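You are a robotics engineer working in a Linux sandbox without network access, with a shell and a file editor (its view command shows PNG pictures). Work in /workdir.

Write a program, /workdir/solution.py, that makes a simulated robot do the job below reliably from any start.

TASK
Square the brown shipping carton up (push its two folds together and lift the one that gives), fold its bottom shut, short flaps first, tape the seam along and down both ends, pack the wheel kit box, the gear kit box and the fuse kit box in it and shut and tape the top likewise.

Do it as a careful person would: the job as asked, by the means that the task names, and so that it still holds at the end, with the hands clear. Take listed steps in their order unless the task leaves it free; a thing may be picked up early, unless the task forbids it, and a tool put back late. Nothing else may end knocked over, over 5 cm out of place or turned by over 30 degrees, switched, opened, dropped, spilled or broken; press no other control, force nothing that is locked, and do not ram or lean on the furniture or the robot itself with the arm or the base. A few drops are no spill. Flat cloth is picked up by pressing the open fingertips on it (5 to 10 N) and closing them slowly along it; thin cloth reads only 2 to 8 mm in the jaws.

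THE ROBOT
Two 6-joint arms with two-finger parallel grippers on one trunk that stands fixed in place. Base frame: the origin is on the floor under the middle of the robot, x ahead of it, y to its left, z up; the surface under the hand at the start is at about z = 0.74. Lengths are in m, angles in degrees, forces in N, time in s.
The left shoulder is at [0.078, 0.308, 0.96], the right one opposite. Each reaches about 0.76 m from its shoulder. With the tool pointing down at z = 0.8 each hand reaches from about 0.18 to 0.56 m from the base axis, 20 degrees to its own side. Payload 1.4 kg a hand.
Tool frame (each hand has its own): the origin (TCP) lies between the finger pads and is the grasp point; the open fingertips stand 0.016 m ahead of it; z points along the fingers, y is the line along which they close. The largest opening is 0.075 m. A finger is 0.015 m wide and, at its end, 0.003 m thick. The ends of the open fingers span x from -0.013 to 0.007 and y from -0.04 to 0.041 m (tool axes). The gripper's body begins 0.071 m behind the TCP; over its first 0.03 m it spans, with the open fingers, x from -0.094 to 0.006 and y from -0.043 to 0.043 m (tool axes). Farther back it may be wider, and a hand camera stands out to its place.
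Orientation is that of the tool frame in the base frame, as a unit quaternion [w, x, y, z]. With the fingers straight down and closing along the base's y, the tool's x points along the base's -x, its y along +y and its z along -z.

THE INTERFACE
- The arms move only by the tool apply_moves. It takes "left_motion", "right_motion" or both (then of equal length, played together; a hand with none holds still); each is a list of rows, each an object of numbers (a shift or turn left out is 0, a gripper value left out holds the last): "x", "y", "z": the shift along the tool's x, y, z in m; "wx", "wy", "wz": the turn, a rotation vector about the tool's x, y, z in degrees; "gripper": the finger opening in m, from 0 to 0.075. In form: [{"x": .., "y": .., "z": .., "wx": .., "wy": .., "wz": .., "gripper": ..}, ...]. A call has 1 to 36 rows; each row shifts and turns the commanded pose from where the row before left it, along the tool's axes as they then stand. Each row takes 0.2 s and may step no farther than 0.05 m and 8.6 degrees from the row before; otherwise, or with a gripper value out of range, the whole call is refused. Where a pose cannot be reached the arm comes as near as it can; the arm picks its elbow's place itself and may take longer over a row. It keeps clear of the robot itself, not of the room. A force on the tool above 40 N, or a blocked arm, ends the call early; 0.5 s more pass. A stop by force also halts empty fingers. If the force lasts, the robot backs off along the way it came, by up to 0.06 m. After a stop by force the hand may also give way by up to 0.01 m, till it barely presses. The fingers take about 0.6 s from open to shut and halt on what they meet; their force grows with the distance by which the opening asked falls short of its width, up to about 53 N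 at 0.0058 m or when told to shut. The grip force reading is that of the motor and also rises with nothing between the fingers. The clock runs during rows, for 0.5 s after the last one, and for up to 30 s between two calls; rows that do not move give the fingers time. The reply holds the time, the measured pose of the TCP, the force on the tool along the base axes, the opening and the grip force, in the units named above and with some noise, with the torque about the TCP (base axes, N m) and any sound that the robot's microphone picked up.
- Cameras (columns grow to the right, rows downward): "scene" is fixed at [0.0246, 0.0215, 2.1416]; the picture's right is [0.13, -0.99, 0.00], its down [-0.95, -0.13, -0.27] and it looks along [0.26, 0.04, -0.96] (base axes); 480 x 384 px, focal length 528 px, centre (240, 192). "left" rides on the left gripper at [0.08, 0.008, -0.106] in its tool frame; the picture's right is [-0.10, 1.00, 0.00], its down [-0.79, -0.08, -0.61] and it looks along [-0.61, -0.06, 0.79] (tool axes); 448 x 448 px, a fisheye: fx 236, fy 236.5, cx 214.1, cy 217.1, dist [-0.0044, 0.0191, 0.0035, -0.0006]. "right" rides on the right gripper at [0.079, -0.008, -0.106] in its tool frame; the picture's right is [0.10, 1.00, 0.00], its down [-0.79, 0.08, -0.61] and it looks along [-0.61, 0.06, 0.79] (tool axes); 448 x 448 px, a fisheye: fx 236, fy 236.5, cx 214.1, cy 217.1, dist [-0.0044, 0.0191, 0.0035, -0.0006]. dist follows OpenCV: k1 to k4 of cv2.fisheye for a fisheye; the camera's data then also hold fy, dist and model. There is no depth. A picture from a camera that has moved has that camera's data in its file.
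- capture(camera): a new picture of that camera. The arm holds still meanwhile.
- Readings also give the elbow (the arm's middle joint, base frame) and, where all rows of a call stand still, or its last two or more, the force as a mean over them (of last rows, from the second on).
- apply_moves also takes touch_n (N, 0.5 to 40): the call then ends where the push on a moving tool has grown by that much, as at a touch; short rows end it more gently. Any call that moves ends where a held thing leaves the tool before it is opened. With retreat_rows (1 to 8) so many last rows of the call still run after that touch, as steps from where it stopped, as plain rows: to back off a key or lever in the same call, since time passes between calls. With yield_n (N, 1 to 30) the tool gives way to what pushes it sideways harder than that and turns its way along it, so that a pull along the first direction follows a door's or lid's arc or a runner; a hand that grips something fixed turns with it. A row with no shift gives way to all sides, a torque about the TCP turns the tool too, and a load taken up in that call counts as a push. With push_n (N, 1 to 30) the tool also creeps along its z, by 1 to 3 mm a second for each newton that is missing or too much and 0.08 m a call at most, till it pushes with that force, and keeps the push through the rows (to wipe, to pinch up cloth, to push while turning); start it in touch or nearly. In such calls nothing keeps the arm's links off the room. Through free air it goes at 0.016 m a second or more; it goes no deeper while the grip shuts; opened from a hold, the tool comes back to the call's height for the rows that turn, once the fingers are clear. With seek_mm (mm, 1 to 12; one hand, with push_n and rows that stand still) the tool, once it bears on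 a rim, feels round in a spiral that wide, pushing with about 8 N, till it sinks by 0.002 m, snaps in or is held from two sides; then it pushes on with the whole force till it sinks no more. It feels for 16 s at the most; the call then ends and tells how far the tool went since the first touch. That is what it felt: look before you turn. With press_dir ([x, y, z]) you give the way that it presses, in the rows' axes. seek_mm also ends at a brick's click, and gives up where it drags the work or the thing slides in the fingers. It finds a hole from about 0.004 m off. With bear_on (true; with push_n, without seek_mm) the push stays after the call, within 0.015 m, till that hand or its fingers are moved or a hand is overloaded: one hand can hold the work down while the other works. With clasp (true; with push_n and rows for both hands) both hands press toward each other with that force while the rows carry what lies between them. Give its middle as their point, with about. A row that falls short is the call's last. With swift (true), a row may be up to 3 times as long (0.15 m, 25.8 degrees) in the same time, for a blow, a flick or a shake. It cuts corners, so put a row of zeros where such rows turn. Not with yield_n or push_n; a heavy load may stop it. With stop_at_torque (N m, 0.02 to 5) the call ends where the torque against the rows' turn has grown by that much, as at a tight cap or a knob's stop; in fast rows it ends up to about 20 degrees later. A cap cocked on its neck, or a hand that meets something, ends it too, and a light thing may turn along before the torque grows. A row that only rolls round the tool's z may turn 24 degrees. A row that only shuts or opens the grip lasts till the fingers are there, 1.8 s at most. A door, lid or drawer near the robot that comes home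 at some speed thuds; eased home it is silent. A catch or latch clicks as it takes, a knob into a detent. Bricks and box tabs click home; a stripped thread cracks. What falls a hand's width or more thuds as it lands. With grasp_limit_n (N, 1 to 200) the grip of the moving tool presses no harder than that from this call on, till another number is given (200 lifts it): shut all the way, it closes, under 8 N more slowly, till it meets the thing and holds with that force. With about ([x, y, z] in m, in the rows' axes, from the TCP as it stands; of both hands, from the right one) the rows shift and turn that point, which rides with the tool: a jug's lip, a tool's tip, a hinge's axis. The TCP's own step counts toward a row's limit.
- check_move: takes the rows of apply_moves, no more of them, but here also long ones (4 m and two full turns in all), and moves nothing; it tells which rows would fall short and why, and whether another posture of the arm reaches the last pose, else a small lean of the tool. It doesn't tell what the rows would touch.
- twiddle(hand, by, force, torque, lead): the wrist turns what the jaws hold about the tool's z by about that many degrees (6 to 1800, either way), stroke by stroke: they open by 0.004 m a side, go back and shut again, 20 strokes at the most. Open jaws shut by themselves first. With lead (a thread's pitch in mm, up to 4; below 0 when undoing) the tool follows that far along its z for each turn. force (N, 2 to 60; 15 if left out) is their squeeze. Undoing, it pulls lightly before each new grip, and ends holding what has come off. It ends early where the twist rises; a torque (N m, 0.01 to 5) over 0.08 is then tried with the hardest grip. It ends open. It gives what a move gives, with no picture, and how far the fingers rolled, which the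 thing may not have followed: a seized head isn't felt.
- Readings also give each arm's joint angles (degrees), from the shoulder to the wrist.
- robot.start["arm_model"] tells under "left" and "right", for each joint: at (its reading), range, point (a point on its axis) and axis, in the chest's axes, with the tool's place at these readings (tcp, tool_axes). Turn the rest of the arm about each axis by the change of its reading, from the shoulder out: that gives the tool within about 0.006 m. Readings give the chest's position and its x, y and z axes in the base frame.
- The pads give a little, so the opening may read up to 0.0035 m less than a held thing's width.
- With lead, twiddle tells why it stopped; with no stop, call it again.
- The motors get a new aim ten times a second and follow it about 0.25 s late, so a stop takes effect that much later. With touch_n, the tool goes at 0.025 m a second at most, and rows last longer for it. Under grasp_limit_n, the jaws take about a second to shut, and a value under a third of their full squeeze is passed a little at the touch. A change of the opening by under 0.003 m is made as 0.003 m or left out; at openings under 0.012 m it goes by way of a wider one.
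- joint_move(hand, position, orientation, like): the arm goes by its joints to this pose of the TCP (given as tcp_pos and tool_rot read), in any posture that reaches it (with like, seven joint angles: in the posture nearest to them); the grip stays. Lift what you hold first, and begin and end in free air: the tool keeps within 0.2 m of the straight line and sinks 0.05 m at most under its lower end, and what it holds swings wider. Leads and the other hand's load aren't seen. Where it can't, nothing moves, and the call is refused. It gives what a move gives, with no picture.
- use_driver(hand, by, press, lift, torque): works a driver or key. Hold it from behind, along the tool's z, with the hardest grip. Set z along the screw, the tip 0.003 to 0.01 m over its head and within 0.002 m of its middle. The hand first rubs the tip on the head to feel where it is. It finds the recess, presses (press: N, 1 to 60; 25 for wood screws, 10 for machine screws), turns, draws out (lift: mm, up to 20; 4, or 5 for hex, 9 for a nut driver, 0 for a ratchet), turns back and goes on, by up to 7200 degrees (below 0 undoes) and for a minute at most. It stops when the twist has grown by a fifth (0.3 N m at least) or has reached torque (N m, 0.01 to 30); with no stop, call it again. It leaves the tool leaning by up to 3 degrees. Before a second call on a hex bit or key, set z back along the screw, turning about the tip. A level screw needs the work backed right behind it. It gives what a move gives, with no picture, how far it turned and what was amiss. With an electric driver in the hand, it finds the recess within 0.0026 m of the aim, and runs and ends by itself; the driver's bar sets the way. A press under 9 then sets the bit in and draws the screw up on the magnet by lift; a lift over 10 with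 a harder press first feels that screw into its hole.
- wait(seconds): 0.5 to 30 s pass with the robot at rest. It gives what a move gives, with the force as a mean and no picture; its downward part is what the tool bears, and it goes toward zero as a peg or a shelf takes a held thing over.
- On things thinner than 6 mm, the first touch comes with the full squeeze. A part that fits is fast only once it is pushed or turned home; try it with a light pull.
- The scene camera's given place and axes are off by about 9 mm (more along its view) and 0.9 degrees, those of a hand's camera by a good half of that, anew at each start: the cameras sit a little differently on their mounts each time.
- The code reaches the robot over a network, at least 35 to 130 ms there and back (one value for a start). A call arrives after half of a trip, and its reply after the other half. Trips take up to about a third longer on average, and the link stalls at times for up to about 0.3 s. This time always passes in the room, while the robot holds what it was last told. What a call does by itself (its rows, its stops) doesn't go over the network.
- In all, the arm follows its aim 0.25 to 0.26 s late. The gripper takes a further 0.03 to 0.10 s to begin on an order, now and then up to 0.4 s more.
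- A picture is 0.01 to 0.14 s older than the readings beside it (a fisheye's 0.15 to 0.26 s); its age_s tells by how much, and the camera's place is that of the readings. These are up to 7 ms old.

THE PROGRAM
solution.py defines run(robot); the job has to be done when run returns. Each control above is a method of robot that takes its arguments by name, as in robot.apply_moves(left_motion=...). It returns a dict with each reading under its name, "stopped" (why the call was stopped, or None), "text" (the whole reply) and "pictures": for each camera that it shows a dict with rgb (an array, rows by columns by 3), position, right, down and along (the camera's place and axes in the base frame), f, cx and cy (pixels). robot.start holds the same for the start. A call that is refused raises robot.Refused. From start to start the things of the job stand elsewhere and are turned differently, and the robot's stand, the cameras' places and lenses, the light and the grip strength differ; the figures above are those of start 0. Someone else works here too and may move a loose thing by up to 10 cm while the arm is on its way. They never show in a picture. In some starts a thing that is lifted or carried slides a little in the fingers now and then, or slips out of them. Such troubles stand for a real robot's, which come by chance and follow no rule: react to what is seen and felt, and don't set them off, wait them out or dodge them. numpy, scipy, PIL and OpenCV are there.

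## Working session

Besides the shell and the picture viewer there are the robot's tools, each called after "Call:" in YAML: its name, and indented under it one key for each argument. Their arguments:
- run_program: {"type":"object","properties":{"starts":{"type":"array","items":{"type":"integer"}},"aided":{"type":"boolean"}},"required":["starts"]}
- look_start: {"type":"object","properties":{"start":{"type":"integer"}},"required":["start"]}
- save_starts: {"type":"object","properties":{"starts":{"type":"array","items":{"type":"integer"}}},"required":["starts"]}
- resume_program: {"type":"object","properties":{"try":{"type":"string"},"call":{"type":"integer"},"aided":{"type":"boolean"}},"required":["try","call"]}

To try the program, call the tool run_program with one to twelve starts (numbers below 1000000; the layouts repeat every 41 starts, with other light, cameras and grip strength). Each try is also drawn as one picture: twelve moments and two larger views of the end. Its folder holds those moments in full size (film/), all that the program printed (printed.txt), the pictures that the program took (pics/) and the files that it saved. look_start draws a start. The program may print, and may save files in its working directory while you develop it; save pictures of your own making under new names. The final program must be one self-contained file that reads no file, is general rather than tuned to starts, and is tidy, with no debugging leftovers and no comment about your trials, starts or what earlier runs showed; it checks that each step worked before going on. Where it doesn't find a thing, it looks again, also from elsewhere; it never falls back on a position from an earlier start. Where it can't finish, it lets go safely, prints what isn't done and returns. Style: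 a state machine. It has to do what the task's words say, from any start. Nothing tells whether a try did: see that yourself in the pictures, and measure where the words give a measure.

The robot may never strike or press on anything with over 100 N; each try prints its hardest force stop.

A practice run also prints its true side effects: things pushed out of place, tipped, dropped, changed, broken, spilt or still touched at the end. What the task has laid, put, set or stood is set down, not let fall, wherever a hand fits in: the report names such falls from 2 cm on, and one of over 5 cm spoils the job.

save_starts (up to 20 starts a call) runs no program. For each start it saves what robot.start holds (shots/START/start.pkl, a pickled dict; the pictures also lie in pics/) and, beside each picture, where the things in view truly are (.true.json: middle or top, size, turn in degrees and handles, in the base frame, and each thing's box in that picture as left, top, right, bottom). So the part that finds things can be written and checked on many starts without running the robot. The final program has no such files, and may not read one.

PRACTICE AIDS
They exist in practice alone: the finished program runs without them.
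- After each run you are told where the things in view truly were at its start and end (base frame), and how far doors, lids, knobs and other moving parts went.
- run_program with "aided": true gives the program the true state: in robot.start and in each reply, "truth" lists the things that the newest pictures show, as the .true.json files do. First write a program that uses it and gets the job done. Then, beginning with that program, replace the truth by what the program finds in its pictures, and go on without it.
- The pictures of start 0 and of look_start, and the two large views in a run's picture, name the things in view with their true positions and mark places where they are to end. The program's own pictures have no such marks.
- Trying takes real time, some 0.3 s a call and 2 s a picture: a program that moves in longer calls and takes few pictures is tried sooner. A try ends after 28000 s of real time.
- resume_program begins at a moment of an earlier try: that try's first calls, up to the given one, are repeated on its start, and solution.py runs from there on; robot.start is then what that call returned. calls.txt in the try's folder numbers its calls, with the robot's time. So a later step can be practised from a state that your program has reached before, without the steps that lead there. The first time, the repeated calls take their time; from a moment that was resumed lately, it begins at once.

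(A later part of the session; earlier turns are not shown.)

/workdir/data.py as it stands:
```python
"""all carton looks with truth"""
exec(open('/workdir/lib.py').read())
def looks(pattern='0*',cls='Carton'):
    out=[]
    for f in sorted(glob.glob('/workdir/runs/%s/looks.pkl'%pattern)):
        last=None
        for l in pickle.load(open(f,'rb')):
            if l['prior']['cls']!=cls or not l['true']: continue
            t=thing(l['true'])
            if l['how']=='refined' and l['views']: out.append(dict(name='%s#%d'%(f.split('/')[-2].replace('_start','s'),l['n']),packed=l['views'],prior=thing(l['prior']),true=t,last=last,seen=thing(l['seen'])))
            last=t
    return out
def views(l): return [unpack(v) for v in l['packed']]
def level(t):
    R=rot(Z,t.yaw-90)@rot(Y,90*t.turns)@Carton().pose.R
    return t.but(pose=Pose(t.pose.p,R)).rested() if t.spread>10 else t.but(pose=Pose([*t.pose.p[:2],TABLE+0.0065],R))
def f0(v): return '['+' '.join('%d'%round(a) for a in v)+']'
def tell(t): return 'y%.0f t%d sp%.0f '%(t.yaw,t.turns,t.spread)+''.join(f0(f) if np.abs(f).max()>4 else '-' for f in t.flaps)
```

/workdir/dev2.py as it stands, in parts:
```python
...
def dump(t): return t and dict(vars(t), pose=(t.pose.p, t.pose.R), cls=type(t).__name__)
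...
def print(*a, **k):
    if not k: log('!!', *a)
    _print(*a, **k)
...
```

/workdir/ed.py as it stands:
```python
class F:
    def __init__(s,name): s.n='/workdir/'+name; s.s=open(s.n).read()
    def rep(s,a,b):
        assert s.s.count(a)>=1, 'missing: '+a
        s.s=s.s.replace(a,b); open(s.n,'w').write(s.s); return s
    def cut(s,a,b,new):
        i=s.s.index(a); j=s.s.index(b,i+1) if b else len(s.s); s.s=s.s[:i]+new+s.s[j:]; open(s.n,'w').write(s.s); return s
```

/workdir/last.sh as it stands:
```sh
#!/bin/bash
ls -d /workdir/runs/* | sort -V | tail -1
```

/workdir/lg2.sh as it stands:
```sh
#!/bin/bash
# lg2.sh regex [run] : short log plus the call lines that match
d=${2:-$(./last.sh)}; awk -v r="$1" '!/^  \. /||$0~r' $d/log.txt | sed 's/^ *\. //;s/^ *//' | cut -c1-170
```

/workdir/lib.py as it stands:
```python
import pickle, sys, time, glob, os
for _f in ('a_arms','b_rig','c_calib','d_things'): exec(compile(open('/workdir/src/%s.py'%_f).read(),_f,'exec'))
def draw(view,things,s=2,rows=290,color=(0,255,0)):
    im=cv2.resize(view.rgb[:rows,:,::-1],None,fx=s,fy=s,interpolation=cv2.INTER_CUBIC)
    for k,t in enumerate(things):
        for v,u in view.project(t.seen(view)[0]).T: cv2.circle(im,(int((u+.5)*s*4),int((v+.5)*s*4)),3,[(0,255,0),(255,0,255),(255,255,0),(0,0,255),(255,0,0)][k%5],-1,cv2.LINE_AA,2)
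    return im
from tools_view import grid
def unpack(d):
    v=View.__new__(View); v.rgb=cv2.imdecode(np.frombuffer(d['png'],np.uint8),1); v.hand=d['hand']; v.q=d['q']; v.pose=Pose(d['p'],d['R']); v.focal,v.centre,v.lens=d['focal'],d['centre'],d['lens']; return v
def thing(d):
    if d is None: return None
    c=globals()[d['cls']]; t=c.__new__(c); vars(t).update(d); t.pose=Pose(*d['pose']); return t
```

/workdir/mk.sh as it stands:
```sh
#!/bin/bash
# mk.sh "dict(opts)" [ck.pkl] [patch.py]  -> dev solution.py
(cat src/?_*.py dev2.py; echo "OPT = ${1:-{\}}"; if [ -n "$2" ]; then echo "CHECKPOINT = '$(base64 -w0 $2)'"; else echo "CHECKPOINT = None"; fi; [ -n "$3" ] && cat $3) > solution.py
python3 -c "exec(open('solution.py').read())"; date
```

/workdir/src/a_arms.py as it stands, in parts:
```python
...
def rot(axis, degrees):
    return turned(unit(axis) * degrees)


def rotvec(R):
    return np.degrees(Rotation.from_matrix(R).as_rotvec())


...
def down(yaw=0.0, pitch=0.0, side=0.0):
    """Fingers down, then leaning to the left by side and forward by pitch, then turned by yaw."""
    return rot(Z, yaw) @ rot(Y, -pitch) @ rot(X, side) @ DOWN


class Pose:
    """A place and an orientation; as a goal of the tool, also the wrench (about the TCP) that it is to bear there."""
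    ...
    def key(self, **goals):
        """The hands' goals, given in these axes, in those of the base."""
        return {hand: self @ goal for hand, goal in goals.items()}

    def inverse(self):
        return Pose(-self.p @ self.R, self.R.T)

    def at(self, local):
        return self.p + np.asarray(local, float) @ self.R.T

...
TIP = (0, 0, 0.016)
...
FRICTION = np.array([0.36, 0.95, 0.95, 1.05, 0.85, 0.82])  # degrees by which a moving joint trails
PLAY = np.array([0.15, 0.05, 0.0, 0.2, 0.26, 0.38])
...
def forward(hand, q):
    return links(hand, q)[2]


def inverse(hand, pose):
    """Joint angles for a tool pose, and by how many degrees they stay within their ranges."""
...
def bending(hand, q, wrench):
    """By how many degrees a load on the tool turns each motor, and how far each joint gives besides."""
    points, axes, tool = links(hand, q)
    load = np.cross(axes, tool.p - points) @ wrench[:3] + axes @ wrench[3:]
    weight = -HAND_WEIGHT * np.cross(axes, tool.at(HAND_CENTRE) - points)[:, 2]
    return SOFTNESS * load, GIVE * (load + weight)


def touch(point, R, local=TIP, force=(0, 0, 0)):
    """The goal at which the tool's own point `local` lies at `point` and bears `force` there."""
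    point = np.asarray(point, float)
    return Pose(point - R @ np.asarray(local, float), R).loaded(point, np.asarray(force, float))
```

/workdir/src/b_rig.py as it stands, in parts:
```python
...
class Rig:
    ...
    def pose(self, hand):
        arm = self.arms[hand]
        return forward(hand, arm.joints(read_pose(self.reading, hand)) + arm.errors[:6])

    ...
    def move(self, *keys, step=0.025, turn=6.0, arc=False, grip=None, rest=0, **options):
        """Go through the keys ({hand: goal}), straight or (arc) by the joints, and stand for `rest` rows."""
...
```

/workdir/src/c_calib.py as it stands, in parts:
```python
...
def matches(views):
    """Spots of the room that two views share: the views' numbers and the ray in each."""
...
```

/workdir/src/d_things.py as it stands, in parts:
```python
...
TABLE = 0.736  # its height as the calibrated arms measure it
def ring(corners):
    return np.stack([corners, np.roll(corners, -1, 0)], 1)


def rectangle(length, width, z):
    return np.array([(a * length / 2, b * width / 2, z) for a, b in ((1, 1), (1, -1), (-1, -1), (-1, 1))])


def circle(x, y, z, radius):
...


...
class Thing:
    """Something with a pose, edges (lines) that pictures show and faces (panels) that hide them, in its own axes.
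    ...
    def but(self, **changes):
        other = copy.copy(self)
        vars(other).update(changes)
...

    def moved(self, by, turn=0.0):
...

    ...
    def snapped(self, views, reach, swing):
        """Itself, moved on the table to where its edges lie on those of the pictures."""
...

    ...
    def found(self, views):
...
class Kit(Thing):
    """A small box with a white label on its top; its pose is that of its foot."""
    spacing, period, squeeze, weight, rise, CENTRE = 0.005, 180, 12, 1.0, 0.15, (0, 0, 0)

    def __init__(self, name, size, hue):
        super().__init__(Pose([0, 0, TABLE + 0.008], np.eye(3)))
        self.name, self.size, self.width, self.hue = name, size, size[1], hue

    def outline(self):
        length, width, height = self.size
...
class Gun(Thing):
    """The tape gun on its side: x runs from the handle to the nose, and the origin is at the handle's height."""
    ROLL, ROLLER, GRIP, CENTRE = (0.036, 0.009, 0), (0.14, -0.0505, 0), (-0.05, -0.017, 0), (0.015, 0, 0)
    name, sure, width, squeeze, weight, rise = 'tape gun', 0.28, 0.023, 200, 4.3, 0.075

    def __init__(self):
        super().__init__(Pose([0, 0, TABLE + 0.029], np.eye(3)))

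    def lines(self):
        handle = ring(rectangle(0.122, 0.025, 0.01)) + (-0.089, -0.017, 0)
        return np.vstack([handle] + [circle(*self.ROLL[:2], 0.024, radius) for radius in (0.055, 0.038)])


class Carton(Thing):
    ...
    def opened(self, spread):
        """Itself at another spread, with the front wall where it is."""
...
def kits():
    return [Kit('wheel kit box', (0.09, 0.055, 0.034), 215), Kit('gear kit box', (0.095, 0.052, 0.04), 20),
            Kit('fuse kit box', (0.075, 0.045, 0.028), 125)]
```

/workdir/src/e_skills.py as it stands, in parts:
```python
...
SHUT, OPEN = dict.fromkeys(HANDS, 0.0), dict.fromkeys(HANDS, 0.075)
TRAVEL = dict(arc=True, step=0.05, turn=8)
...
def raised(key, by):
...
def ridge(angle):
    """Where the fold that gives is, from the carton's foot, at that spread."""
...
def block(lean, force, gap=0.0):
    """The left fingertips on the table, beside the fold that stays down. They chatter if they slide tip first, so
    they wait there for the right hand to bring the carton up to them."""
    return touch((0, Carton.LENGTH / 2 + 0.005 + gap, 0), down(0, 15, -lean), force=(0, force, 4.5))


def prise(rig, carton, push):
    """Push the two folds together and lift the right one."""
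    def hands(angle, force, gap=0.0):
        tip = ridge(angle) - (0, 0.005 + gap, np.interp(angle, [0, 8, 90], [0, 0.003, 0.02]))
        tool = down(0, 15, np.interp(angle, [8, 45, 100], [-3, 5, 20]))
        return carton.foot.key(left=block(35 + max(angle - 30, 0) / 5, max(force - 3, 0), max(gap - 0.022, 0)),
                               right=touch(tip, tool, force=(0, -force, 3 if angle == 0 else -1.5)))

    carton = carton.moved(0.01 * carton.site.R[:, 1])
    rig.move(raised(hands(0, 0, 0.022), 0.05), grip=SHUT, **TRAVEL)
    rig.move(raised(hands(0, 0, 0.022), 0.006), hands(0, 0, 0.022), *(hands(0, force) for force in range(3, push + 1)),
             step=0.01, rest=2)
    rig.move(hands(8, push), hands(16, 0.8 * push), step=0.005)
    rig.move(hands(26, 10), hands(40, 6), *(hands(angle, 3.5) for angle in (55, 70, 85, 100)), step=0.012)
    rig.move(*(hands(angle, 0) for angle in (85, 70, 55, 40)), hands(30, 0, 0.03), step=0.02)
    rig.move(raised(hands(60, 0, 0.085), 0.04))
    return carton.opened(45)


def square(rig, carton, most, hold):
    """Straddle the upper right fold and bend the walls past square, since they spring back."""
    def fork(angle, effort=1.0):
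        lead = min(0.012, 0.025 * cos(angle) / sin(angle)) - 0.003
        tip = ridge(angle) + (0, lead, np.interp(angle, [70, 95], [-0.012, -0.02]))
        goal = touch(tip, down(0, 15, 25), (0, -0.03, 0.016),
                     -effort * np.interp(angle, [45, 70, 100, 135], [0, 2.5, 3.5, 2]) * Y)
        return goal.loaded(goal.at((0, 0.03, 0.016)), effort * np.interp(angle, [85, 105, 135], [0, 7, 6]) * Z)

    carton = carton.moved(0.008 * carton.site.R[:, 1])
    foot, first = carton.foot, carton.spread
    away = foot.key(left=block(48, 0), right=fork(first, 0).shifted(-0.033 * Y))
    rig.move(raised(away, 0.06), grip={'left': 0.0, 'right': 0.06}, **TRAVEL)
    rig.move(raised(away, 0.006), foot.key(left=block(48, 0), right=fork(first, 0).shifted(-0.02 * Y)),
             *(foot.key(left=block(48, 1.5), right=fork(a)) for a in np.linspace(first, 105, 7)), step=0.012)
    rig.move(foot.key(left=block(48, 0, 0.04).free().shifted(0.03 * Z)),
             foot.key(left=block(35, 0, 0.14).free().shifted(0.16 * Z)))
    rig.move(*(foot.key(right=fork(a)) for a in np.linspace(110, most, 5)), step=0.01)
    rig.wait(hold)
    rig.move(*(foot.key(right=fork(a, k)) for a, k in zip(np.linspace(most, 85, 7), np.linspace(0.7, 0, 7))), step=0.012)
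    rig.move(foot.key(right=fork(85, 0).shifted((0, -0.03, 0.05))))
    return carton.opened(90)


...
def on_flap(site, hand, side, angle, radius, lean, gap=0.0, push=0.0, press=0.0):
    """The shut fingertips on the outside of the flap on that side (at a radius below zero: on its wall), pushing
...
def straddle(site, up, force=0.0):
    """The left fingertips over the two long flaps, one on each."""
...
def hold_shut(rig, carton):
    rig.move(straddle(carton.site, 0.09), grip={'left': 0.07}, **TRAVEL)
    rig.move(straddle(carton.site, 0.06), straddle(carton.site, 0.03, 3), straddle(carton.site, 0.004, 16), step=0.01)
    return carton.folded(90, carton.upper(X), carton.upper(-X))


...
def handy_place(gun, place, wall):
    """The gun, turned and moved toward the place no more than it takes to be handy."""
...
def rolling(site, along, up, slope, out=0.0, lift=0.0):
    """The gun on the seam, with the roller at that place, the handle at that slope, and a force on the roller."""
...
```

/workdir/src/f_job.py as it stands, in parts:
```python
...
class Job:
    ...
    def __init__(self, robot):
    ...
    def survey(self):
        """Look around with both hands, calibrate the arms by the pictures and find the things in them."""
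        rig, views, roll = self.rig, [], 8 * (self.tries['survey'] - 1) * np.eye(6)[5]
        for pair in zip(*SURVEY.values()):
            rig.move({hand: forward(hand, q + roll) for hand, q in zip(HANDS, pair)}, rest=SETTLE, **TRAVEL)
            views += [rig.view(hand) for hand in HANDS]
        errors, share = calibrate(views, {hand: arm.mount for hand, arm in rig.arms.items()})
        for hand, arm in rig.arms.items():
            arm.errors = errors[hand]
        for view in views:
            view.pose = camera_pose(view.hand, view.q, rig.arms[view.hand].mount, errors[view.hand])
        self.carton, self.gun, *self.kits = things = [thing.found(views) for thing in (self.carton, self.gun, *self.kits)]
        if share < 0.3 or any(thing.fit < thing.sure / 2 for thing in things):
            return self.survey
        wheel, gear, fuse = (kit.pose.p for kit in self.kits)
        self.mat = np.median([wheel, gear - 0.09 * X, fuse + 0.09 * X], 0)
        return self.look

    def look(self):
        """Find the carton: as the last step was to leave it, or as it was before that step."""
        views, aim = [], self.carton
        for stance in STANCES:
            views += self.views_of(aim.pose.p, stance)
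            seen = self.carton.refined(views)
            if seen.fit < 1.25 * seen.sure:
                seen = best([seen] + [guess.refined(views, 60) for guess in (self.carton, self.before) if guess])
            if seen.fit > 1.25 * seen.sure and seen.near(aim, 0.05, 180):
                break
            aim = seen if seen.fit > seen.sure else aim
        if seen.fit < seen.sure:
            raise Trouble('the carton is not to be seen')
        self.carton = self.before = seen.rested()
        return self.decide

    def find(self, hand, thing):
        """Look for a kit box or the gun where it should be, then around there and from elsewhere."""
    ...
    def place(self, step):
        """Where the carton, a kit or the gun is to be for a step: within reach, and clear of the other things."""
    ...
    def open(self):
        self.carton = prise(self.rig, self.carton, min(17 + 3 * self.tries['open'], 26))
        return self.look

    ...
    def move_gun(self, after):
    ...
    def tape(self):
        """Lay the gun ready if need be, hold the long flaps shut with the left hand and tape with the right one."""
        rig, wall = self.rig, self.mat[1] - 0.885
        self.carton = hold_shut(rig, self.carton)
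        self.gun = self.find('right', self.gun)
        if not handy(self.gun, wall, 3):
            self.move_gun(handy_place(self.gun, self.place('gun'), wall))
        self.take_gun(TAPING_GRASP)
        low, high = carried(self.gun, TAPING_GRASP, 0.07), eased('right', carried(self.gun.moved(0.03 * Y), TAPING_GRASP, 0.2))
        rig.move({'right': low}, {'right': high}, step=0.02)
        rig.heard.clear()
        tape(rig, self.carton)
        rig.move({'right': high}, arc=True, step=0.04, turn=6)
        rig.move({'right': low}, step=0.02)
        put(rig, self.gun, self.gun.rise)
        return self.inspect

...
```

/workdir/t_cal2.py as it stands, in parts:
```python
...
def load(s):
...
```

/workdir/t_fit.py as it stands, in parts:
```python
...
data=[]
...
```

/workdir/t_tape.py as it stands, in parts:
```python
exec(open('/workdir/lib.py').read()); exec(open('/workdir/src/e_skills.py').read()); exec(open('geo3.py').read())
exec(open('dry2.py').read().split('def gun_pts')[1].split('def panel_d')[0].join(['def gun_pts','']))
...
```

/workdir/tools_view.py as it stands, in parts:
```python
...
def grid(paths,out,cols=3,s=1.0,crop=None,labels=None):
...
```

```bash
cd /workdir; export OMP_NUM_THREADS=1; cat > t_lag.py <<'E'
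import pickle,glob
for f in sorted(glob.glob('src/?_*.py')): exec(open(f).read())
def lag(key):
    for h,g in key.items():
        q,m=inverse(h,g); b=bending(h,q,g.wrench); s=forward(h,q-b[0]-b[1]+(FRICTION+PLAY)*np.sign(-b[0]))
        r=forward(h,q-b[1]); print('  ',h,'%.0f mm %.1f deg'%(1000*np.linalg.norm(s.p-r.p),np.linalg.norm(rotvec(s.R@r.R.T))),np.round(b[0],1))
for x,y in ((0.458,-0.144),(0.433,-0.15),(0.475,-0.145)):
  site=Pose([x,y,0.862],rot(Z,39))
  print(x,y)
  for F in (16,13): lag(straddle(site,0.004,F))
  lag(on_flap(site @ Pose(0.04 * Y, np.eye(3)), 'left', X, 90,0.012, 35, -0.002, 16))
  for a in ((-0.123,0.005,100,-6),(-0.08,0.065,90,-1,8),(0,0.065,55,0,8),(0.08,0.065,28,0,8),(0.123,-0.008,34,6)): lag(rolling(site,*a))
print('prise')
foot=Pose([0.4,-0.12,TABLE],np.eye(3))
for F in (20,26):
  lag(foot.key(left=block(35,F-3),right=touch(ridge(0),down(0,15,-3),force=(0,-F,3))))
E
python3 t_lag.py; grep -h "blocked" runs/*/log.txt | cut -c1-110 | sort | uniq -c | head -20
```

```text
0.458 -0.144
   left 148 mm 25.5 deg [ 0.  -7.2 -5.4 -9.7 -0.3  0. ]
   left 126 mm 21.3 deg [ 0.  -5.8 -4.4 -7.9 -0.3  0. ]
   left 125 mm 20.6 deg [-0.  -6.5 -4.7 -6.1 -7.6  2.3]
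   right 63 mm 14.2 deg [-2.   1.4  0.1 -3.9  7.4 -7.4]
   right 47 mm 7.6 deg [-0.3 -1.2 -1.3 -2.7 -0.2  0.6]
   right 54 mm 9.5 deg [ 0.  -1.2 -1.5 -3.4  0.9 -2.9]
   right 26 mm 6.3 deg [ 0.  -0.7 -0.7  0.2  1.7 -5.9]
   right 49 mm 14.5 deg [ 2.   0.9 -0.1 -1.8 -6.6  7.5]
0.433 -0.15
   left 146 mm 25.4 deg [ 0.  -7.  -5.4 -9.7 -0.1  0. ]
   left 124 mm 21.2 deg [ 0.  -5.7 -4.4 -7.9 -0.1  0. ]
   left 124 mm 20.8 deg [-0.  -6.3 -4.7 -6.5 -7.3  2.3]
   right 61 mm 14.5 deg [-1.9  1.3  0.  -4.1  7.4 -7.4]
   right 45 mm 7.5 deg [-0.3 -1.1 -1.3 -2.7 -0.3  0.6]
   right 52 mm 9.1 deg [ 0.  -1.1 -1.5 -3.2  0.9 -2.9]
   right 24 mm 6.7 deg [ 0.  -0.6 -0.6  0.6  1.8 -5.9]
   right 48 mm 15.2 deg [ 1.9  0.8 -0.3 -2.5 -6.7  7.5]
0.475 -0.145
   left 151 mm 25.8 deg [ 0.  -7.3 -5.5 -9.7 -0.4 -0. ]
   left 128 mm 21.6 deg [ 0.  -6.  -4.4 -7.9 -0.4 -0. ]
   left 128 mm 20.6 deg [-0.  -6.7 -4.7 -5.9 -7.7  2.3]
   right 65 mm 14.2 deg [-2.1  1.5  0.1 -3.8  7.4 -7.4]
   right 48 mm 7.7 deg [-0.3 -1.3 -1.3 -2.7 -0.2  0.6]
   right 56 mm 9.8 deg [ 0.  -1.3 -1.5 -3.5  0.9 -2.9]
   right 34 mm 5.5 deg [ 0.  -0.8 -0.8 -0.1  1.6 -5.9]
   right 48 mm 12.9 deg [ 2.1  1.   0.  -1.4 -6.5  7.5]
prise
   left 77 mm 14.3 deg [-4.7 -0.   2.2  6.5  7.5 -2.9]
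   right 111 mm 23.3 deg [-5.6 -1.6 -2.1 -5.  17.1 -5.1]
   left 119 mm 21.5 deg [-6.4  0.6  3.3  9.5 10.8 -4.1]
   right 136 mm 29.2 deg [-7.2 -1.8 -2.6 -6.4 22.3 -6.6]
      1    >> #151 the right forearm leant on something, up to 21 N | stops so far: 1 | stopped in row 8 (right hand):
      1    >> #239 stopped in row 14 (left hand): the arm was blocked (hand on something outside); the commanded pose 
      1    >> ['stops so far: 1', 'stopped in row 4 (right hand): the arm was blocked; the commanded pose is now the m
      1 !! [('state', 1347), ('tape', 1198), ('move', 279), ('_send', 1244), ('send', 290), ('call', 246)] Trouble('st
      1 !! tape: stopped in row 14 (left hand): the arm was blocked (hand on something outside); the commanded pose is
      1 t33.8 r p[0.4784 -0.2134 0.9133] e[63.4 -1.2 88.9] er[-5.1 -25.8 3.2] F[-0.4 0.0 -1.3] T[-0.15, -0.05, -0.06] 
```

```bash
cd /workdir; export OMP_NUM_THREADS=1; python3 - <<'E'
from ed import F
f=F('src/e_skills.py')
f.cut("def prise(rig","def square(rig",'''def prise(rig, carton, push):
    """Push the two folds together and lift the right one. If they come no nearer, the carton is laid down again."""
    def hands(angle, force, gap=0.0):
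        tip = ridge(angle) - (0, 0.005 + gap, np.interp(angle, [0, 8, 90], [0, 0.003, 0.02]))
        tool = down(0, 15, np.interp(angle, [8, 45, 100], [-3, 5, 20]))
        back = max(force - (np.interp(force, [10, 20], [10, 3]) if angle == 0 else 3), 0)
        return carton.foot.key(left=block(35 + max(angle - 30, 0) / 5, back, max(gap - 0.022, 0)),
                               right=touch(tip, tool, force=(0, -force, 3 if angle == 0 else -1.5)))

    def span():
        return np.linalg.norm(rig.pose('left').at(TIP) - rig.pose('right').at(TIP))

    carton = carton.moved(0.01 * carton.site.R[:, 1])
    rig.move(raised(hands(0, 0, 0.022), 0.05), grip=SHUT, **TRAVEL)
    rig.move(raised(hands(0, 0, 0.022), 0.006), hands(0, 0, 0.022), *(hands(0, force) for force in range(3, push + 1)),
             step=0.01, rest=2)
    flat = span()
    rig.move(hands(8, push), hands(16, 0.8 * push), step=0.005)
    rig.move(hands(26, 10), hands(40, 6), hands(55, 3.5), step=0.012)
    if span() < flat - 0.025:
        carton = carton.opened(45)
        rig.move(*(hands(angle, 3.5) for angle in (70, 85, 100)), step=0.012)
        rig.move(*(hands(angle, 0) for angle in (85, 70, 55, 40)), hands(30, 0, 0.03), step=0.02)
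    else:
        rig.move(*(hands(angle, 3) for angle in (40, 25, 5)), hands(5, 0, 0.03), step=0.02)
    rig.move(raised(hands(60, 0, 0.085), 0.04))
    return carton


''')
f.rep("force=(0, force, 4.5))","force=(0, force, 5.5))")
f.rep("""    rig.move(straddle(carton.site, 0.06), straddle(carton.site, 0.03, 3), straddle(carton.site, 0.004, 16), step=0.01)
""","""    rig.move(straddle(carton.site, 0.06), straddle(carton.site, 0.03, 3), straddle(carton.site, 0.012, 10), step=0.01)
    rig.move(straddle(carton.site, 0.004, 13.5), grip={'left': 0.052}, rest=2)
""")
f=F('src/d_things.py')
f.rep("""ROLL, ROLLER, GRIP, CENTRE = (0.036, 0.009, 0), (0.14""","""ROLL, ROLLER, GRIP, CENTRE = (0.037, 0.01, 0.02), (0.14""")
f.rep("""ring(rectangle(0.122, 0.025, 0.01)) + (-0.089, -0.017, 0)
        return np.vstack([handle] + [circle(*self.ROLL[:2], 0.024, radius) for radius in (0.055, 0.038)])""","""ring(rectangle(0.129, 0.02, 0.012)) + (-0.0875, -0.017, 0)
        return np.vstack([handle] + [circle(*self.ROLL, radius) for radius in (0.054, 0.037)])""")
f.rep("def __init__(self, name, size, hue):","def __init__(self, name, size, hue, seat):")
f.rep("self.name, self.size, self.width, self.hue = name, size, size[1], hue","self.name, self.size, self.width, self.hue, self.seat = name, size, size[1], hue, seat * X")
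f.rep('"""A small box with a white label on its top; its pose is that of its foot."""','"""A small box with a white label on its top; its pose is that of its foot, its seat its place in the row on the mat."""')
f.rep("0.034), 215), Kit('gear kit box', (0.095, 0.052, 0.04), 20),","0.034), 215, 0), Kit('gear kit box', (0.095, 0.052, 0.04), 20, 0.09),")
f.rep("0.028), 125)]","0.028), 125, -0.09)]")
f=F('src/f_job.py')
f.cut("        self.carton, self.gun, *self.kits = things","    def look(self)",'''        self.carton, self.gun, *anchors = (thing.found(views) for thing in (self.carton, self.gun, *self.kits))
        rows = [[kit.but(pose=anchor.pose).moved(kit.seat - anchor.seat).snapped(views, 0.016, 6) for kit in self.kits]
                for anchor in anchors]
        self.kits = max(rows, key=lambda row: sum(kit.fit for kit in row))
        if share < 0.3 or any(thing.fit < thing.sure / 2 for thing in (self.carton, self.gun, *self.kits)):
            return self.survey
        self.mat = np.median([kit.pose.p - kit.seat for kit in self.kits], 0)
        return self.look

''')
f.rep("min(17 + 3 * self.tries['open'], 26)","min(22 + 2 * self.tries['open'], 27)")
f.rep("""            self.move_gun(handy_place(self.gun, self.place('gun'), wall))
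""","""            self.move_gun(handy_place(self.gun, self.place('gun'), wall))
            self.gun = self.find('right', self.gun)
""")
E
grep -n "ROLL\b" src/*.py; ls t_*.py; sed -n 1,40p t_fit.py | head -5; python3 - <<'E'
exec(open('/workdir/data.py').read())
for f in sorted(glob.glob('/workdir/runs/0[56]*/looks.pkl')):
    L=[l for l in pickle.load(open(f,'rb')) if l['state']=='survey']
    if L: print(f.split('/')[-2],[(l['prior']['cls'][0],len(l['views'] or []),round(l['seen']['fit'],2)) for l in L])
E
```

```text
src/d_things.py:192:    ROLL, ROLLER, GRIP, CENTRE = (0.037, 0.01, 0.02), (0.14, -0.0505, 0), (-0.05, -0.017, 0), (0.015, 0, 0)
src/d_things.py:200:        return np.vstack([handle] + [circle(*self.ROLL, radius) for radius in (0.054, 0.037)])
t_anchor.py
t_ba.py
t_cal.py
t_cal2.py
t_camerr.py
t_car.py
t_clasp.py
t_design.py
t_edge.py
t_find.py
t_fit.py
t_gauge.py
t_gun.py
t_gunfit.py
t_hist.py
t_hov.py
t_lag.py
t_scan.py
t_stance.py
t_stiff.py
t_table.py
t_tape.py
t_tape2.py
import pickle, sys
from core import *
from camlib import axes
def gravity(h,q):
    pts,ax,p,R=links(h,q)
056_start2 [('C', 16, np.float64(0.33)), ('G', 0, np.float64(0.4)), ('K', 0, np.float64(0.37)), ('K', 0, np.float64(0.38)), ('K', 0, np.float64(0.39))]
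056_start6 [('C', 16, np.float64(0.37)), ('G', 0, np.float64(0.42)), ('K', 0, np.float64(0.46)), ('K', 0, np.float64(0.53)), ('K', 0, np.float64(0.41))]
056_start7 [('C', 16, np.float64(0.31)), ('G', 0, np.float64(0.37)), ('K', 0, np.float64(0.36)), ('K', 0, np.float64(0.37)), ('K', 0, np.float64(0.31))]
059_start10 [('C', 16, np.float64(0.35)), ('G', 0, np.float64(0.38)), ('K', 0, np.float64(0.33)), ('K', 0, np.float64(0.49)), ('K', 0, np.float64(0.26))]
059_start19 [('C', 16, np.float64(0.41)), ('G', 0, np.float64(0.41)), ('K', 0, np.float64(0.35)), ('K', 0, np.float64(0.37)), ('K', 0, np.float64(0.3))]
059_start2 [('C', 16, np.float64(0.36)), ('G', 0, np.float64(0.51)), ('K', 0, np.float64(0.38)), ('K', 0, np.float64(0.33)), ('K', 0, np.float64(0.28))]
061_start51 [('C', 16, np.float64(0.29)), ('G', 0, np.float64(0.31)), ('K', 0, np.float64(0.21)), ('K', 0, np.float64(0.36)), ('K', 0, np.float64(0.22))]
061_start60 [('C', 16, np.float64(0.37)), ('G', 0, np.float64(0.31)), ('K', 0, np.float64(0.26)), ('K', 0, np.float64(0.2)), ('K', 0, np.float64(0.14))]
```

```bash
cd /workdir; export OMP_NUM_THREADS=1; cat > t_sur.py <<'E'
exec(open('/workdir/data.py').read())
for f in sorted(glob.glob('/workdir/runs/%s/looks.pkl'%sys.argv[1])):
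    L=[l for l in pickle.load(open(f,'rb')) if l['state']=='survey']
    if not L: continue
    V=[unpack(v) for v in L[0]['views']]; t0=time.time()
    K=kits(); gun=Gun().found(V); anchors=[k.found(V) for k in K]; t1=time.time()
    rows = [[kit.but(pose=anchor.pose).moved(kit.seat - anchor.seat).snapped(V, 0.016, 6) for kit in K] for anchor in anchors]
    K=max(rows,key=lambda row:sum(k.fit for k in row))
    i,j,a,b=matches(V); R=np.array([v.pose.R for v in V]); p=np.array([v.pose.p for v in V])
    u, v, base = np.einsum('nij,nj->ni', R[i], a), np.einsum('nij,nj->ni', R[j], b), p[j] - p[i]
    miss=(base*np.cross(u,v)).sum(1)/np.sqrt((np.cross(base, u) ** 2 + np.cross(base, v) ** 2).sum(1))
    print(f.split('/')[-2],'n',len(i),'med miss %.4f'%np.median(np.abs(miss)),'gun %.2f'%gun.fit,[['%.2f'%k.fit for k in r] for r in rows],[f0(1000*(k.pose.p-thing(l['true']).pose.p)[:2]) for k,l in zip(K,L[2:]) if l['true']],'%.1f %.1f'%(t1-t0,time.time()-t1))
    print('   per view', ' '.join('%.0f'%(1000*np.median(np.abs(miss[(i==k)|(j==k)]))) for k in range(16)), 'bright',np.mean([v.rgb[:290].mean() for v in V]).round())
E
python3 t_sur.py '0[56][169]*'
```

```text
056_start2 n 3656 med miss 0.0054 gun 0.51 [['0.33', '0.34', '0.26'], ['0.33', '0.34', '0.26'], ['0.33', '0.34', '0.26']] ['[7 -15]', '[6 -18]', '[8 -12]'] 11.8 2.8
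   per view 6 5 4 4 7 4 10 6 10 3 4 2 50 4 8 167 bright 120.0
056_start6 n 3448 med miss 0.0060 gun 0.44 [['0.44', '0.59', '0.31'], ['0.44', '0.59', '0.30'], ['0.44', '0.59', '0.31']] ['[-10 8]', '[-10 11]', '[-11 4]'] 10.7 2.6
   per view 4 4 8 4 5 6 9 5 7 5 6 4 98 7 8 127 bright 104.0
056_start7 n 4062 med miss 0.0056 gun 0.53 [['0.26', '0.38', '0.20'], ['0.25', '0.38', '0.20'], ['0.25', '0.38', '0.20']] ['[6 11]', '[3 12]', '[7 9]'] 12.1 2.9
   per view 4 6 7 3 6 7 7 6 8 4 5 4 56 4 5 63 bright 107.0
059_start10 n 3987 med miss 0.0061 gun 0.52 [['0.33', '0.49', '0.26'], ['0.33', '0.49', '0.27'], ['0.32', '0.49', '0.26']] ['[8 -9]', '[7 -11]', '[9 -7]'] 11.9 2.7
   per view 5 6 5 6 4 4 10 7 8 8 4 6 12 4 5 44 bright 93.0
059_start19 n 3446 med miss 0.0064 gun 0.49 [['0.35', '0.37', '0.30'], ['0.36', '0.37', '0.30'], ['0.35', '0.37', '0.30']] ['[-10 12]', '[-12 13]', '[-9 11]'] 11.7 2.8
   per view 5 6 7 5 7 5 9 5 5 8 7 5 50 5 8 7 bright 96.0
059_start2 n 4036 med miss 0.0058 gun 0.51 [['0.38', '0.32', '0.27'], ['0.38', '0.33', '0.27'], ['0.38', '0.32', '0.28']] ['[8 -15]', '[6 -18]', '[8 -13]'] 10.8 2.3
   per view 5 6 5 4 8 4 11 6 11 4 4 3 39 4 8 7 bright 120.0
061_start51 n 3615 med miss 0.0071 gun 0.42 [['0.21', '0.36', '0.24'], ['0.21', '0.36', '0.23'], ['0.20', '0.36', '0.24']] ['[4 -12]', '[2 -11]', '[6 -6]'] 11.5 2.8
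   per view 5 6 15 5 15 5 7 8 6 12 7 7 8 5 8 50 bright 101.0
061_start60 n 4213 med miss 0.0056 gun 0.42 [['0.26', '0.20', '0.14'], ['0.00', '0.20', '-0.02'], ['0.25', '0.20', '0.14']] ['[-14 14]', '[-17 13]', '[-11 12]'] 12.1 2.8
   per view 6 5 7 4 8 5 5 6 4 7 5 6 8 3 6 7 bright 101.0
```

```bash
cd /workdir; export OMP_NUM_THREADS=1; python3 - <<'E'
from ed import F
f=F('src/f_job.py')
f.rep("""        if share < 0.3 or any(thing.fit < thing.sure / 2 for thing in (self.carton, self.gun, *self.kits)):
""","""        if share < 0.3 or min(self.carton.fit, self.gun.fit, np.mean([kit.fit for kit in self.kits])) < Thing.sure / 2:
""")
import pickle
ck=pickle.load(open('runs/061_start60/ck_154.pkl','rb')); K=ck['job'][2]['kits']
P=K[0][2]['pose']; K[1][2]['pose']=('#P',P[1]+[0.092,0,0],P[2],P[3]); print(ck['job'][2]['mat'],ck['state'])
ck['job'][2]['mat']=P[1].copy()
pickle.dump(ck,open('runs/061_start60/ck_154.pkl','wb'))
E
./mk.sh "dict(peek='hold_shut:3')" runs/061_start51/ck_158.pkl
```

```text
[0.561  0.1465 0.744 ] decide
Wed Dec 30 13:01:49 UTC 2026
```

Call:
resume_program:
  try: "061_start51"
  call: 158
  aided: true

```text
start 51: the program ran to its end; ended at 1003 s after 272 calls; force stops 0; side effects: none; picture: runs/062_start51/film.png
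truly, at the start (base frame, m): brown shipping carton middle [0.517, -0.09, 0.742], turned -79.0 degrees; wheel kit box middle [0.475, 0.285, 0.765], turned -90.0 degrees; brown shipping carton inside top [0.473, -0.099, 0.818], turned -79.0 degrees; gear kit box middle [0.567, 0.285, 0.768], turned -90.0 degrees; fuse kit box middle [0.387, 0.285, 0.762], turned -90.0 degrees; oak board middle [0.4, 0.54, 0.865], turned -90.0 degrees; battery lead middle [0.494, 0.723, 0.854], turned -90.0 degrees; sanding block middle [0.56, 0.5, 0.865], turned -90.0 degrees; brown shipping carton left bottom flap middle [0.427, -0.072, 0.748], turned to 0.0 degrees (shut 90.0, open 0.0); brown shipping carton front bottom flap middle [0.429, -0.107, 0.742], turned to 0.0 degrees (shut 90.0, open 0.0); battery lead middle [0.53, 0.723, 0.854], turned -90.0 degrees; brown shipping carton back bottom flap middle [0.457, -0.254, 0.751], turned to 0.0 degrees (shut 90.0, open 0.0); brown shipping carton left wall middle [0.51, -0.056, 0.748], turned to 2.0 degrees (shut 90.0, open 0.0); brown shipping carton back wall middle [0.544, -0.238, 0.751], turned to 178.0 degrees (shut 90.0, open 0.0); order board middle [0.475, 0.285, 0.744], turned -90.0 degrees; brown shipping carton left top flap middle [0.593, -0.04, 0.748], turned to 0.0 degrees (shut 90.0, open 0.0)
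truly, at the end (base frame, m): brown shipping carton middle [0.47, -0.16, 0.792], turned -91.0 degrees; wheel kit box middle [0.419, -0.19, 0.764], turned -90.0 degrees; brown shipping carton inside top [0.393, -0.159, 0.748], turned -91.0 degrees; gear kit box middle [0.567, 0.285, 0.768], turned -90.0 degrees; fuse kit box middle [0.387, 0.286, 0.762], turned -90.0 degrees; brown shipping carton back top flap middle [0.317, -0.164, 0.881], turned to 1.1 degrees (shut 90.0, open 0.0); oak board middle [0.4, 0.54, 0.865], turned -90.0 degrees; brown shipping carton left top flap middle [0.394, -0.05, 0.877], turned to 0.0 degrees (shut 90.0, open 0.0); brown shipping carton back wall middle [0.316, -0.164, 0.792], turned to 92.2 degrees (shut 90.0, open 0.0); brown shipping carton right top flap middle [0.392, -0.274, 0.877], turned to -0.0 degrees (shut 90.0, open 0.0); brown shipping carton front top flap middle [0.471, -0.16, 0.881], turned to -1.0 degrees (shut 90.0, open 0.0); brown shipping carton left wall middle [0.394, -0.05, 0.792], turned to 87.8 degrees (shut 90.0, open 0.0); brown shipping carton back bottom flap middle [0.355, -0.165, 0.742], turned to 90.4 degrees (shut 90.0, open 0.0); brown shipping carton right wall middle [0.392, -0.274, 0.792], turned to 87.8 degrees (shut 90.0, open 0.0); sanding block middle [0.56, 0.5, 0.865], turned -90.0 degrees; brown shipping carton left bottom flap middle [0.395, -0.088, 0.749], turned to 95.1 degrees (shut 90.0, open 0.0)
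truly, parts that move: brown shipping carton left bottom flap turns from 90 (shut) to 0 (open) degrees: 0 at the start, 0 to 162.3 on the way, 95.1 at the end; brown shipping carton front bottom flap turns from 90 (shut) to 0 (open) degrees: 0 at the start, -0.2 to 90.6 on the way, 90.4 at the end; brown shipping carton back bottom flap turns from 90 (shut) to 0 (open) degrees: 0 at the start, 0 to 90.6 on the way, 90.4 at the end; brown shipping carton left wall turns from 90 (shut) to 0 (open) degrees: 2 at the start, 2 to 135 on the way, 87.8 at the end; brown shipping carton back wall turns from 90 (shut) to 0 (open) degrees: 178 at the start, 45 to 178 on the way, 92.2 at the end; brown shipping carton left top flap turns from 90 (shut) to 0 (open) degrees: 0 at the start, 0 to 0 on the way, 0 at the end; brown shipping carton back top flap turns from 90 (shut) to 0 (open) degrees: 0 at the start, -1 to 3.7 on the way, 1.1 at the end; brown shipping carton front top flap turns from 90 (shut) to 0 (open) degrees: 0 at the start, -4.8 to 3.3 on the way, -1 at the end
pack: the wheel kit box is not to be seen
pack: the wheel kit box is not to be seen
pack: the wheel kit box is not to be seen
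pack: the wheel kit box is not to be seen
pack: the wheel kit box is not to be seen
pack: the wheel kit box is not to be seen
pack: the wheel kit box is not to be seen
pack: the wheel kit box is not to be seen
pack: the wheel kit box is not to be seen
pack: the wheel kit box is not to be seen
pack: the wheel kit box is not to be seen
pack: the wheel kit box is not to be seen
pack: the wheel kit box is not to be seen
Not done: packing the wheel kit box, packing the gear kit box, packing the fuse kit box, shutting and taping its top
```

```bash
cd /workdir; ./lg2.sh 'hold_shut|take:|put:|stow|hand_over' | head -120 | cut -c1-150
```

```text
== fold_long #158 t372
== tape #158 t372
#159 hold_shut:1 l p[0.400 -0.116 1.001] e[-6 1 -2] er[1 1 -1] F[2 -1 3] ff[0 0 0] g70
#160 hold_shut:2 l p[0.405 -0.115 0.920] e[-1 2 -5] er[1 0 0] F[1 0 13] ff[0 0 10] g69
#161 hold_shut:3 l p[0.403 -0.116 0.918] e[-3 1 1] er[0 0 0] F[-2 1 20] ff[0 0 14] g53
peek hold_shut:3 [0.434 -0.150 0.862] y132 t1 sp88 [98 90 98 90]-
r tap [0.511 -0.447 0.765] y5 e[-1 5] -0 fit0.68
#165 take:2 r p[0.456 -0.460 0.825] e[-9 4 1] er[1 2 -2] F[0 0 2] ff[0 0 0] g75
#166 take:3 r p[0.465 -0.465 0.810] e[1 -1 1] er[0 -1 0] F[1 0 2] ff[0 0 0] g75
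c tap [0.511 -0.447 0.765] y5 e[-5 2] -0 fit0.58
#168 take:7 r p[0.462 -0.466 0.750] e[1 0 1] er[0 -1 0] F[1 1 3] ff[0 0 0] g75
#171 put:3 r p[0.417 -0.430 0.759] e[-1 -2 0] er[0 0 0] F[2 -1 -4] ff[0 0 -4] g22
#172 put:4 r p[0.419 -0.431 0.755] e[2 -2 5] er[-1 -1 0] F[-1 -1 6] ff[0 0 2] g22
#174 put:9 r p[0.420 -0.431 0.783] e[3 -2 -1] er[-1 -1 1] F[-1 0 -2] ff[0 0 0] g58
#175 put:10 r p[0.423 -0.431 0.825] e[6 -2 1] er[-1 -1 1] F[0 0 -2] ff[0 0 0] g58
r tap [0.445 -0.387 0.765] y40 e[3 4] 1 fit0.72
#178 take:2 r p[0.425 -0.427 0.827] e[0 -2 2] er[-1 -1 1] F[0 0 4] ff[0 0 0] g75
#179 take:3 r p[0.426 -0.426 0.808] e[0 -1 -2] er[0 0 0] F[0 -1 3] ff[0 0 0] g75
c tap [0.445 -0.387 0.765] y40 e[3 2] 0 fit0.74
#181 take:7 r p[0.425 -0.427 0.749] e[0 0 -1] er[0 0 0] F[1 0 2] ff[0 0 0] g75
>> #186 rrip
>> #187 rrrip
>> #191 rrrrrip
>> #192 rrip
>> #193 rsnap
#200 put:3 r p[0.425 -0.426 0.764] e[0 1 4] er[1 -1 0] F[0 -1 -3] ff[0 0 -4] g22
#201 put:4 r p[0.423 -0.433 0.750] e[-2 -6 0] er[-1 0 0] F[0 0 8] ff[0 0 2] g22
#203 put:9 r p[0.428 -0.432 0.784] e[3 -5 -1] er[-1 -1 0] F[0 2 -3] ff[0 0 0] g58
#204 put:10 r p[0.431 -0.432 0.827] e[5 -5 2] er[-1 -1 0] F[0 1 -2] ff[0 0 0] g58
== inspect #204 t491
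r car [0.463 -0.144 0.862] y138 t1 sp88 [98 90 98 90]- e[2 1] -0 s-0 f[4 -5 8 -19] fit0.44
tape [0.160 0.160 0.085 0.134] {'rip': 13, 'snap': 1}
== put_back #211 t507
r tap [0.445 -0.393 0.765] y42 e[1 5] 0 fit0.71
#214 take:2 r p[0.419 -0.432 0.825] e[-4 1 0] er[0 1 -2] F[0 0 2] ff[0 0 0] g75
#215 take:3 r p[0.424 -0.433 0.808] e[1 0 -1] er[0 0 0] F[0 0 2] ff[0 0 0] g75
c tap [0.445 -0.393 0.765] y42 e[-1 -1] -0 fit0.69
#217 take:7 r p[0.422 -0.439 0.749] e[2 0 0] er[0 -1 0] F[1 1 3] ff[0 0 0] g75
#220 put:3 r p[0.458 -0.466 0.765] e[-3 0 5] er[0 0 0] F[-7 4 -2] ff[0 0 -4] g22
#221 put:4 r p[0.459 -0.468 0.749] e[-2 -2 0] er[-1 0 0] F[0 0 4] ff[0 0 2] g22
#223 put:9 r p[0.463 -0.469 0.784] e[2 -3 -1] er[-1 0 0] F[0 1 -3] ff[0 0 0] g58
#224 put:10 r p[0.465 -0.470 0.824] e[4 -4 0] er[-1 -1 0] F[-1 1 -3] ff[0 0 0] g58
== put_back #224 t528
r tap [0.505 -0.449 0.765] y4 e[2 4] 0 fit0.68
r car [0.463 -0.144 0.862] y138 t1 sp88 [98 90 98 90]- e[0 1] -0 s-0 f[4 -3 8 -19] fit0.44
== tumble #229 t534
r car [0.393 -0.054 0.862] y90 t1 sp88 [98 90 98 90]- e[-1 2] -0 s0 f[4 0 8 -1] fit0.35
== tumble #236 t558
r car [0.372 -0.052 0.814] y90 t2 sp88 [97 90 97 90]- e[2 2] -0 s0 f[0 -1 0 1] fit0.46
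== tumble #245 t582
r car [0.375 -0.050 0.788] y89 t3 sp88 [96 90 96 90]- e[-1 1] 0 s-1 f[3 4 2 -1] fit0.41
== pack #254 t604
r car [0.389 -0.169 0.788] y88 t3 sp88 [95 90 96 90]- e[1 3] -0 s-0 f[4 2 1 1] fit0.41
== pack #261 t625
r whe [0.479 0.277 0.744] y-91 e[1 -2] -1 fit0.65
#265 take:2 l p[0.478 0.276 0.912] e[-2 1 2] er[0 0 1] F[0 1 2] ff[0 0 0] g75
#266 take:3 l p[0.483 0.274 0.823] e[3 -1 3] er[0 0 0] F[1 0 3] ff[0 0 0] g75
c whe [0.479 0.277 0.744] y-91 e[1 1] -0 fit0.51
#268 take:7 l p[0.482 0.277 0.764] e[3 -1 4] er[0 -1 0] F[0 0 2] ff[0 0 0] g75
#270 hand_over:10 l p[0.323 0.060 0.771] e[-1 1 -1] er[1 0 -1] F[4 -4 -4] ff[0 0 -1] g54
#271 put:3 l p[0.325 0.059 0.767] e[1 0 5] er[0 0 0] F[0 0 2] ff[0 0 -1] g54
#272 put:4 l p[0.322 0.061 0.756] e[-2 2 4] er[1 0 0] F[-1 0 6] ff[0 0 2] g54
#274 put:9 l p[0.327 0.057 0.788] e[3 -2 1] er[0 0 0] F[0 1 -3] ff[0 0 0] g62
#275 put:10 l p[0.329 0.055 0.904] e[5 -4 2] er[-1 -1 0] F[0 1 -2] ff[0 0 0] g62
== pack #275 t656
r whe [0.319 0.061 0.736] y-90 e[-1 2] -1 fit0.50
#279 take:2 r p[0.315 0.086 0.903] e[-3 1 1] er[0 0 -2] F[-6 -9 -4] ff[0 0 0] g75
#280 take:3 r p[0.313 0.088 0.813] e[-5 3 1] er[0 0 1] F[-6 -10 -1] ff[0 0 0] g75
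c whe [0.319 0.061 0.736] y-90 e[1 2] -1 fit0.37
#282 take:7 r p[0.317 0.090 0.754] e[-3 4 2] er[1 0 1] F[0 0 2] ff[0 0 0] g75
#284 stow:6 r p[0.419 -0.172 0.956] e[-1 3 -2] er[0 0 0] F[6 5 2] ff[0 0 -1] g54
#285 stow:7 r p[0.417 -0.174 0.899] e[-3 0 0] er[0 0 0] F[0 1 2] ff[0 0 -1] g54
#286 put:3 r p[0.417 -0.176 0.769] e[-4 -1 0] er[0 0 0] F[0 2 1] ff[0 0 -1] g54
#287 put:4 r p[0.418 -0.174 0.758] e[-2 1 -1] er[0 0 0] F[0 1 5] ff[0 0 2] g54
#289 put:9 r p[0.423 -0.174 0.792] e[3 1 -1] er[0 -1 0] F[-1 -1 -2] ff[0 0 0] g60
#290 put:10 r p[0.426 -0.173 0.939] e[6 1 0] er[1 -1 0] F[1 1 -3] ff[0 0 0] g60
== pack #290 t688
r whe [0.415 -0.198 0.743] y-91 tilt4 e[2 2] 1 fit0.11
f whe [0.415 -0.198 0.743] y-91 tilt4 e[1 2] 1 fit0.11
c whe [0.415 -0.198 0.743] y-91 tilt4 e[1 0] 1 fit0.10
r whe [0.415 -0.198 0.743] y-91 tilt4 e[-2 0] 3 fit0.08
f whe [0.415 -0.198 0.743] y-91 tilt4 e[-2 0] 3 fit0.08
c whe [0.415 -0.198 0.743] y-91 tilt4 e[-3 0] 2 fit0.07
r whe [0.415 -0.198 0.743] y-91 tilt4 e[-2 0] 2 fit0.04
f whe [0.415 -0.198 0.743] y-91 tilt4 e[-20 -249] -83 fit0.04
c whe [0.415 -0.198 0.743] y-91 tilt4 e[-17 -256] -79 fit0.04
!! pack: the wheel kit box is not to be seen
== recover #297 t700
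r car [0.389 -0.169 0.788] y88 t3 sp88 [95 90 90 90]- e[6 4] -0 s-0 f[3 1 0 0] fit0.31
== pack #301 t706
r whe [0.415 -0.198 0.743] y-91 tilt4 e[1 4] 1 fit0.13
f whe [0.415 -0.198 0.743] y-91 tilt4 e[1 4] 1 fit0.13
c whe [0.415 -0.198 0.743] y-91 tilt4 e[0 2] 1 fit0.09
r whe [0.415 -0.198 0.743] y-91 tilt4 e[-2 1] 3 fit0.08
f whe [0.415 -0.198 0.743] y-91 tilt4 e[-3 2] 3 fit0.08
c whe [0.415 -0.198 0.743] y-91 tilt4 e[-3 1] 3 fit0.08
r whe [0.415 -0.198 0.743] y-91 tilt4 e[-2 -2] 2 fit0.03
f whe [0.415 -0.198 0.743] y-91 tilt4 e[-20 -248] -82 fit0.04
c whe [0.415 -0.198 0.743] y-91 tilt4 e[-15 -256] -79 fit0.04
!! pack: the wheel kit box is not to be seen
== recover #308 t725
r car [0.389 -0.169 0.788] y88 t3 sp88 [95 90 90 90]- e[8 4] 0 s1 f[3 -1 0 2] fit0.31
== pack #312 t732
r whe [0.415 -0.198 0.743] y-91 tilt4 e[1 4] 1 fit0.10
f whe [0.415 -0.198 0.743] y-91 tilt4 e[0 4] 1 fit0.11
c whe [0.415 -0.198 0.743] y-91 tilt4 e[0 5] 2 fit0.10
r whe [0.415 -0.198 0.743] y-91 tilt4 e[-2 2] 2 fit0.08
f whe [0.415 -0.198 0.743] y-91 tilt4 e[-3 2] 2 fit0.08
c whe [0.415 -0.198 0.743] y-91 tilt4 e[-4 1] 2 fit0.08
r whe [0.415 -0.198 0.743] y-91 tilt4 e[-2 1] 2 fit0.04
f whe [0.415 -0.198 0.743] y-91 tilt4 e[-22 -248] -81 fit0.04
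c whe [0.415 -0.198 0.743] y-91 tilt4 e[-15 -256] -81 fit0.04
!! pack: the wheel kit box is not to be seen
== recover #319 t750
r car [0.389 -0.169 0.788] y88 t3 sp88 [95 90 90 90]- e[7 3] 0 s1 f[3 -1 0 3] fit0.33
== pack #323 t757
r whe [0.415 -0.198 0.743] y-91 tilt4 e[1 3] 1 fit0.08
f whe [0.415 -0.198 0.743] y-91 tilt4 e[0 3] 1 fit0.08
c whe [0.415 -0.198 0.743] y-91 tilt4 e[0 2] 1 fit0.08
r whe [0.415 -0.198 0.743] y-91 tilt4 e[-2 2] 2 fit0.08
```

```bash
cd /workdir; export OMP_NUM_THREADS=1; cat > t_see.py <<'E'
"""t_see.py run n:how[:view] ... draws seen (green) over the views"""
exec(open('/workdir/data.py').read())
L=pickle.load(open(glob.glob('/workdir/runs/%s*/looks.pkl'%sys.argv[1])[0],'rb')); ims=[];lab=[]
for a in sys.argv[2].split(','):
    n,*k=a.split(':'); l=[l for l in L if l['n']>=int(n) and l['views']][0]
    for i,v in enumerate(l['views']):
        if k and str(i) not in k: continue
        ims.append(draw(unpack(v),[thing(l['seen'])] if len(sys.argv)<4 else [],s=1.3)); lab.append('%d %s %d'%(l['n'],v['hand'],i))
grid(ims,'/workdir/v/a.png',2,labels=lab)
E
python3 t_see.py 062 205,297
```

```text
(no output)
```

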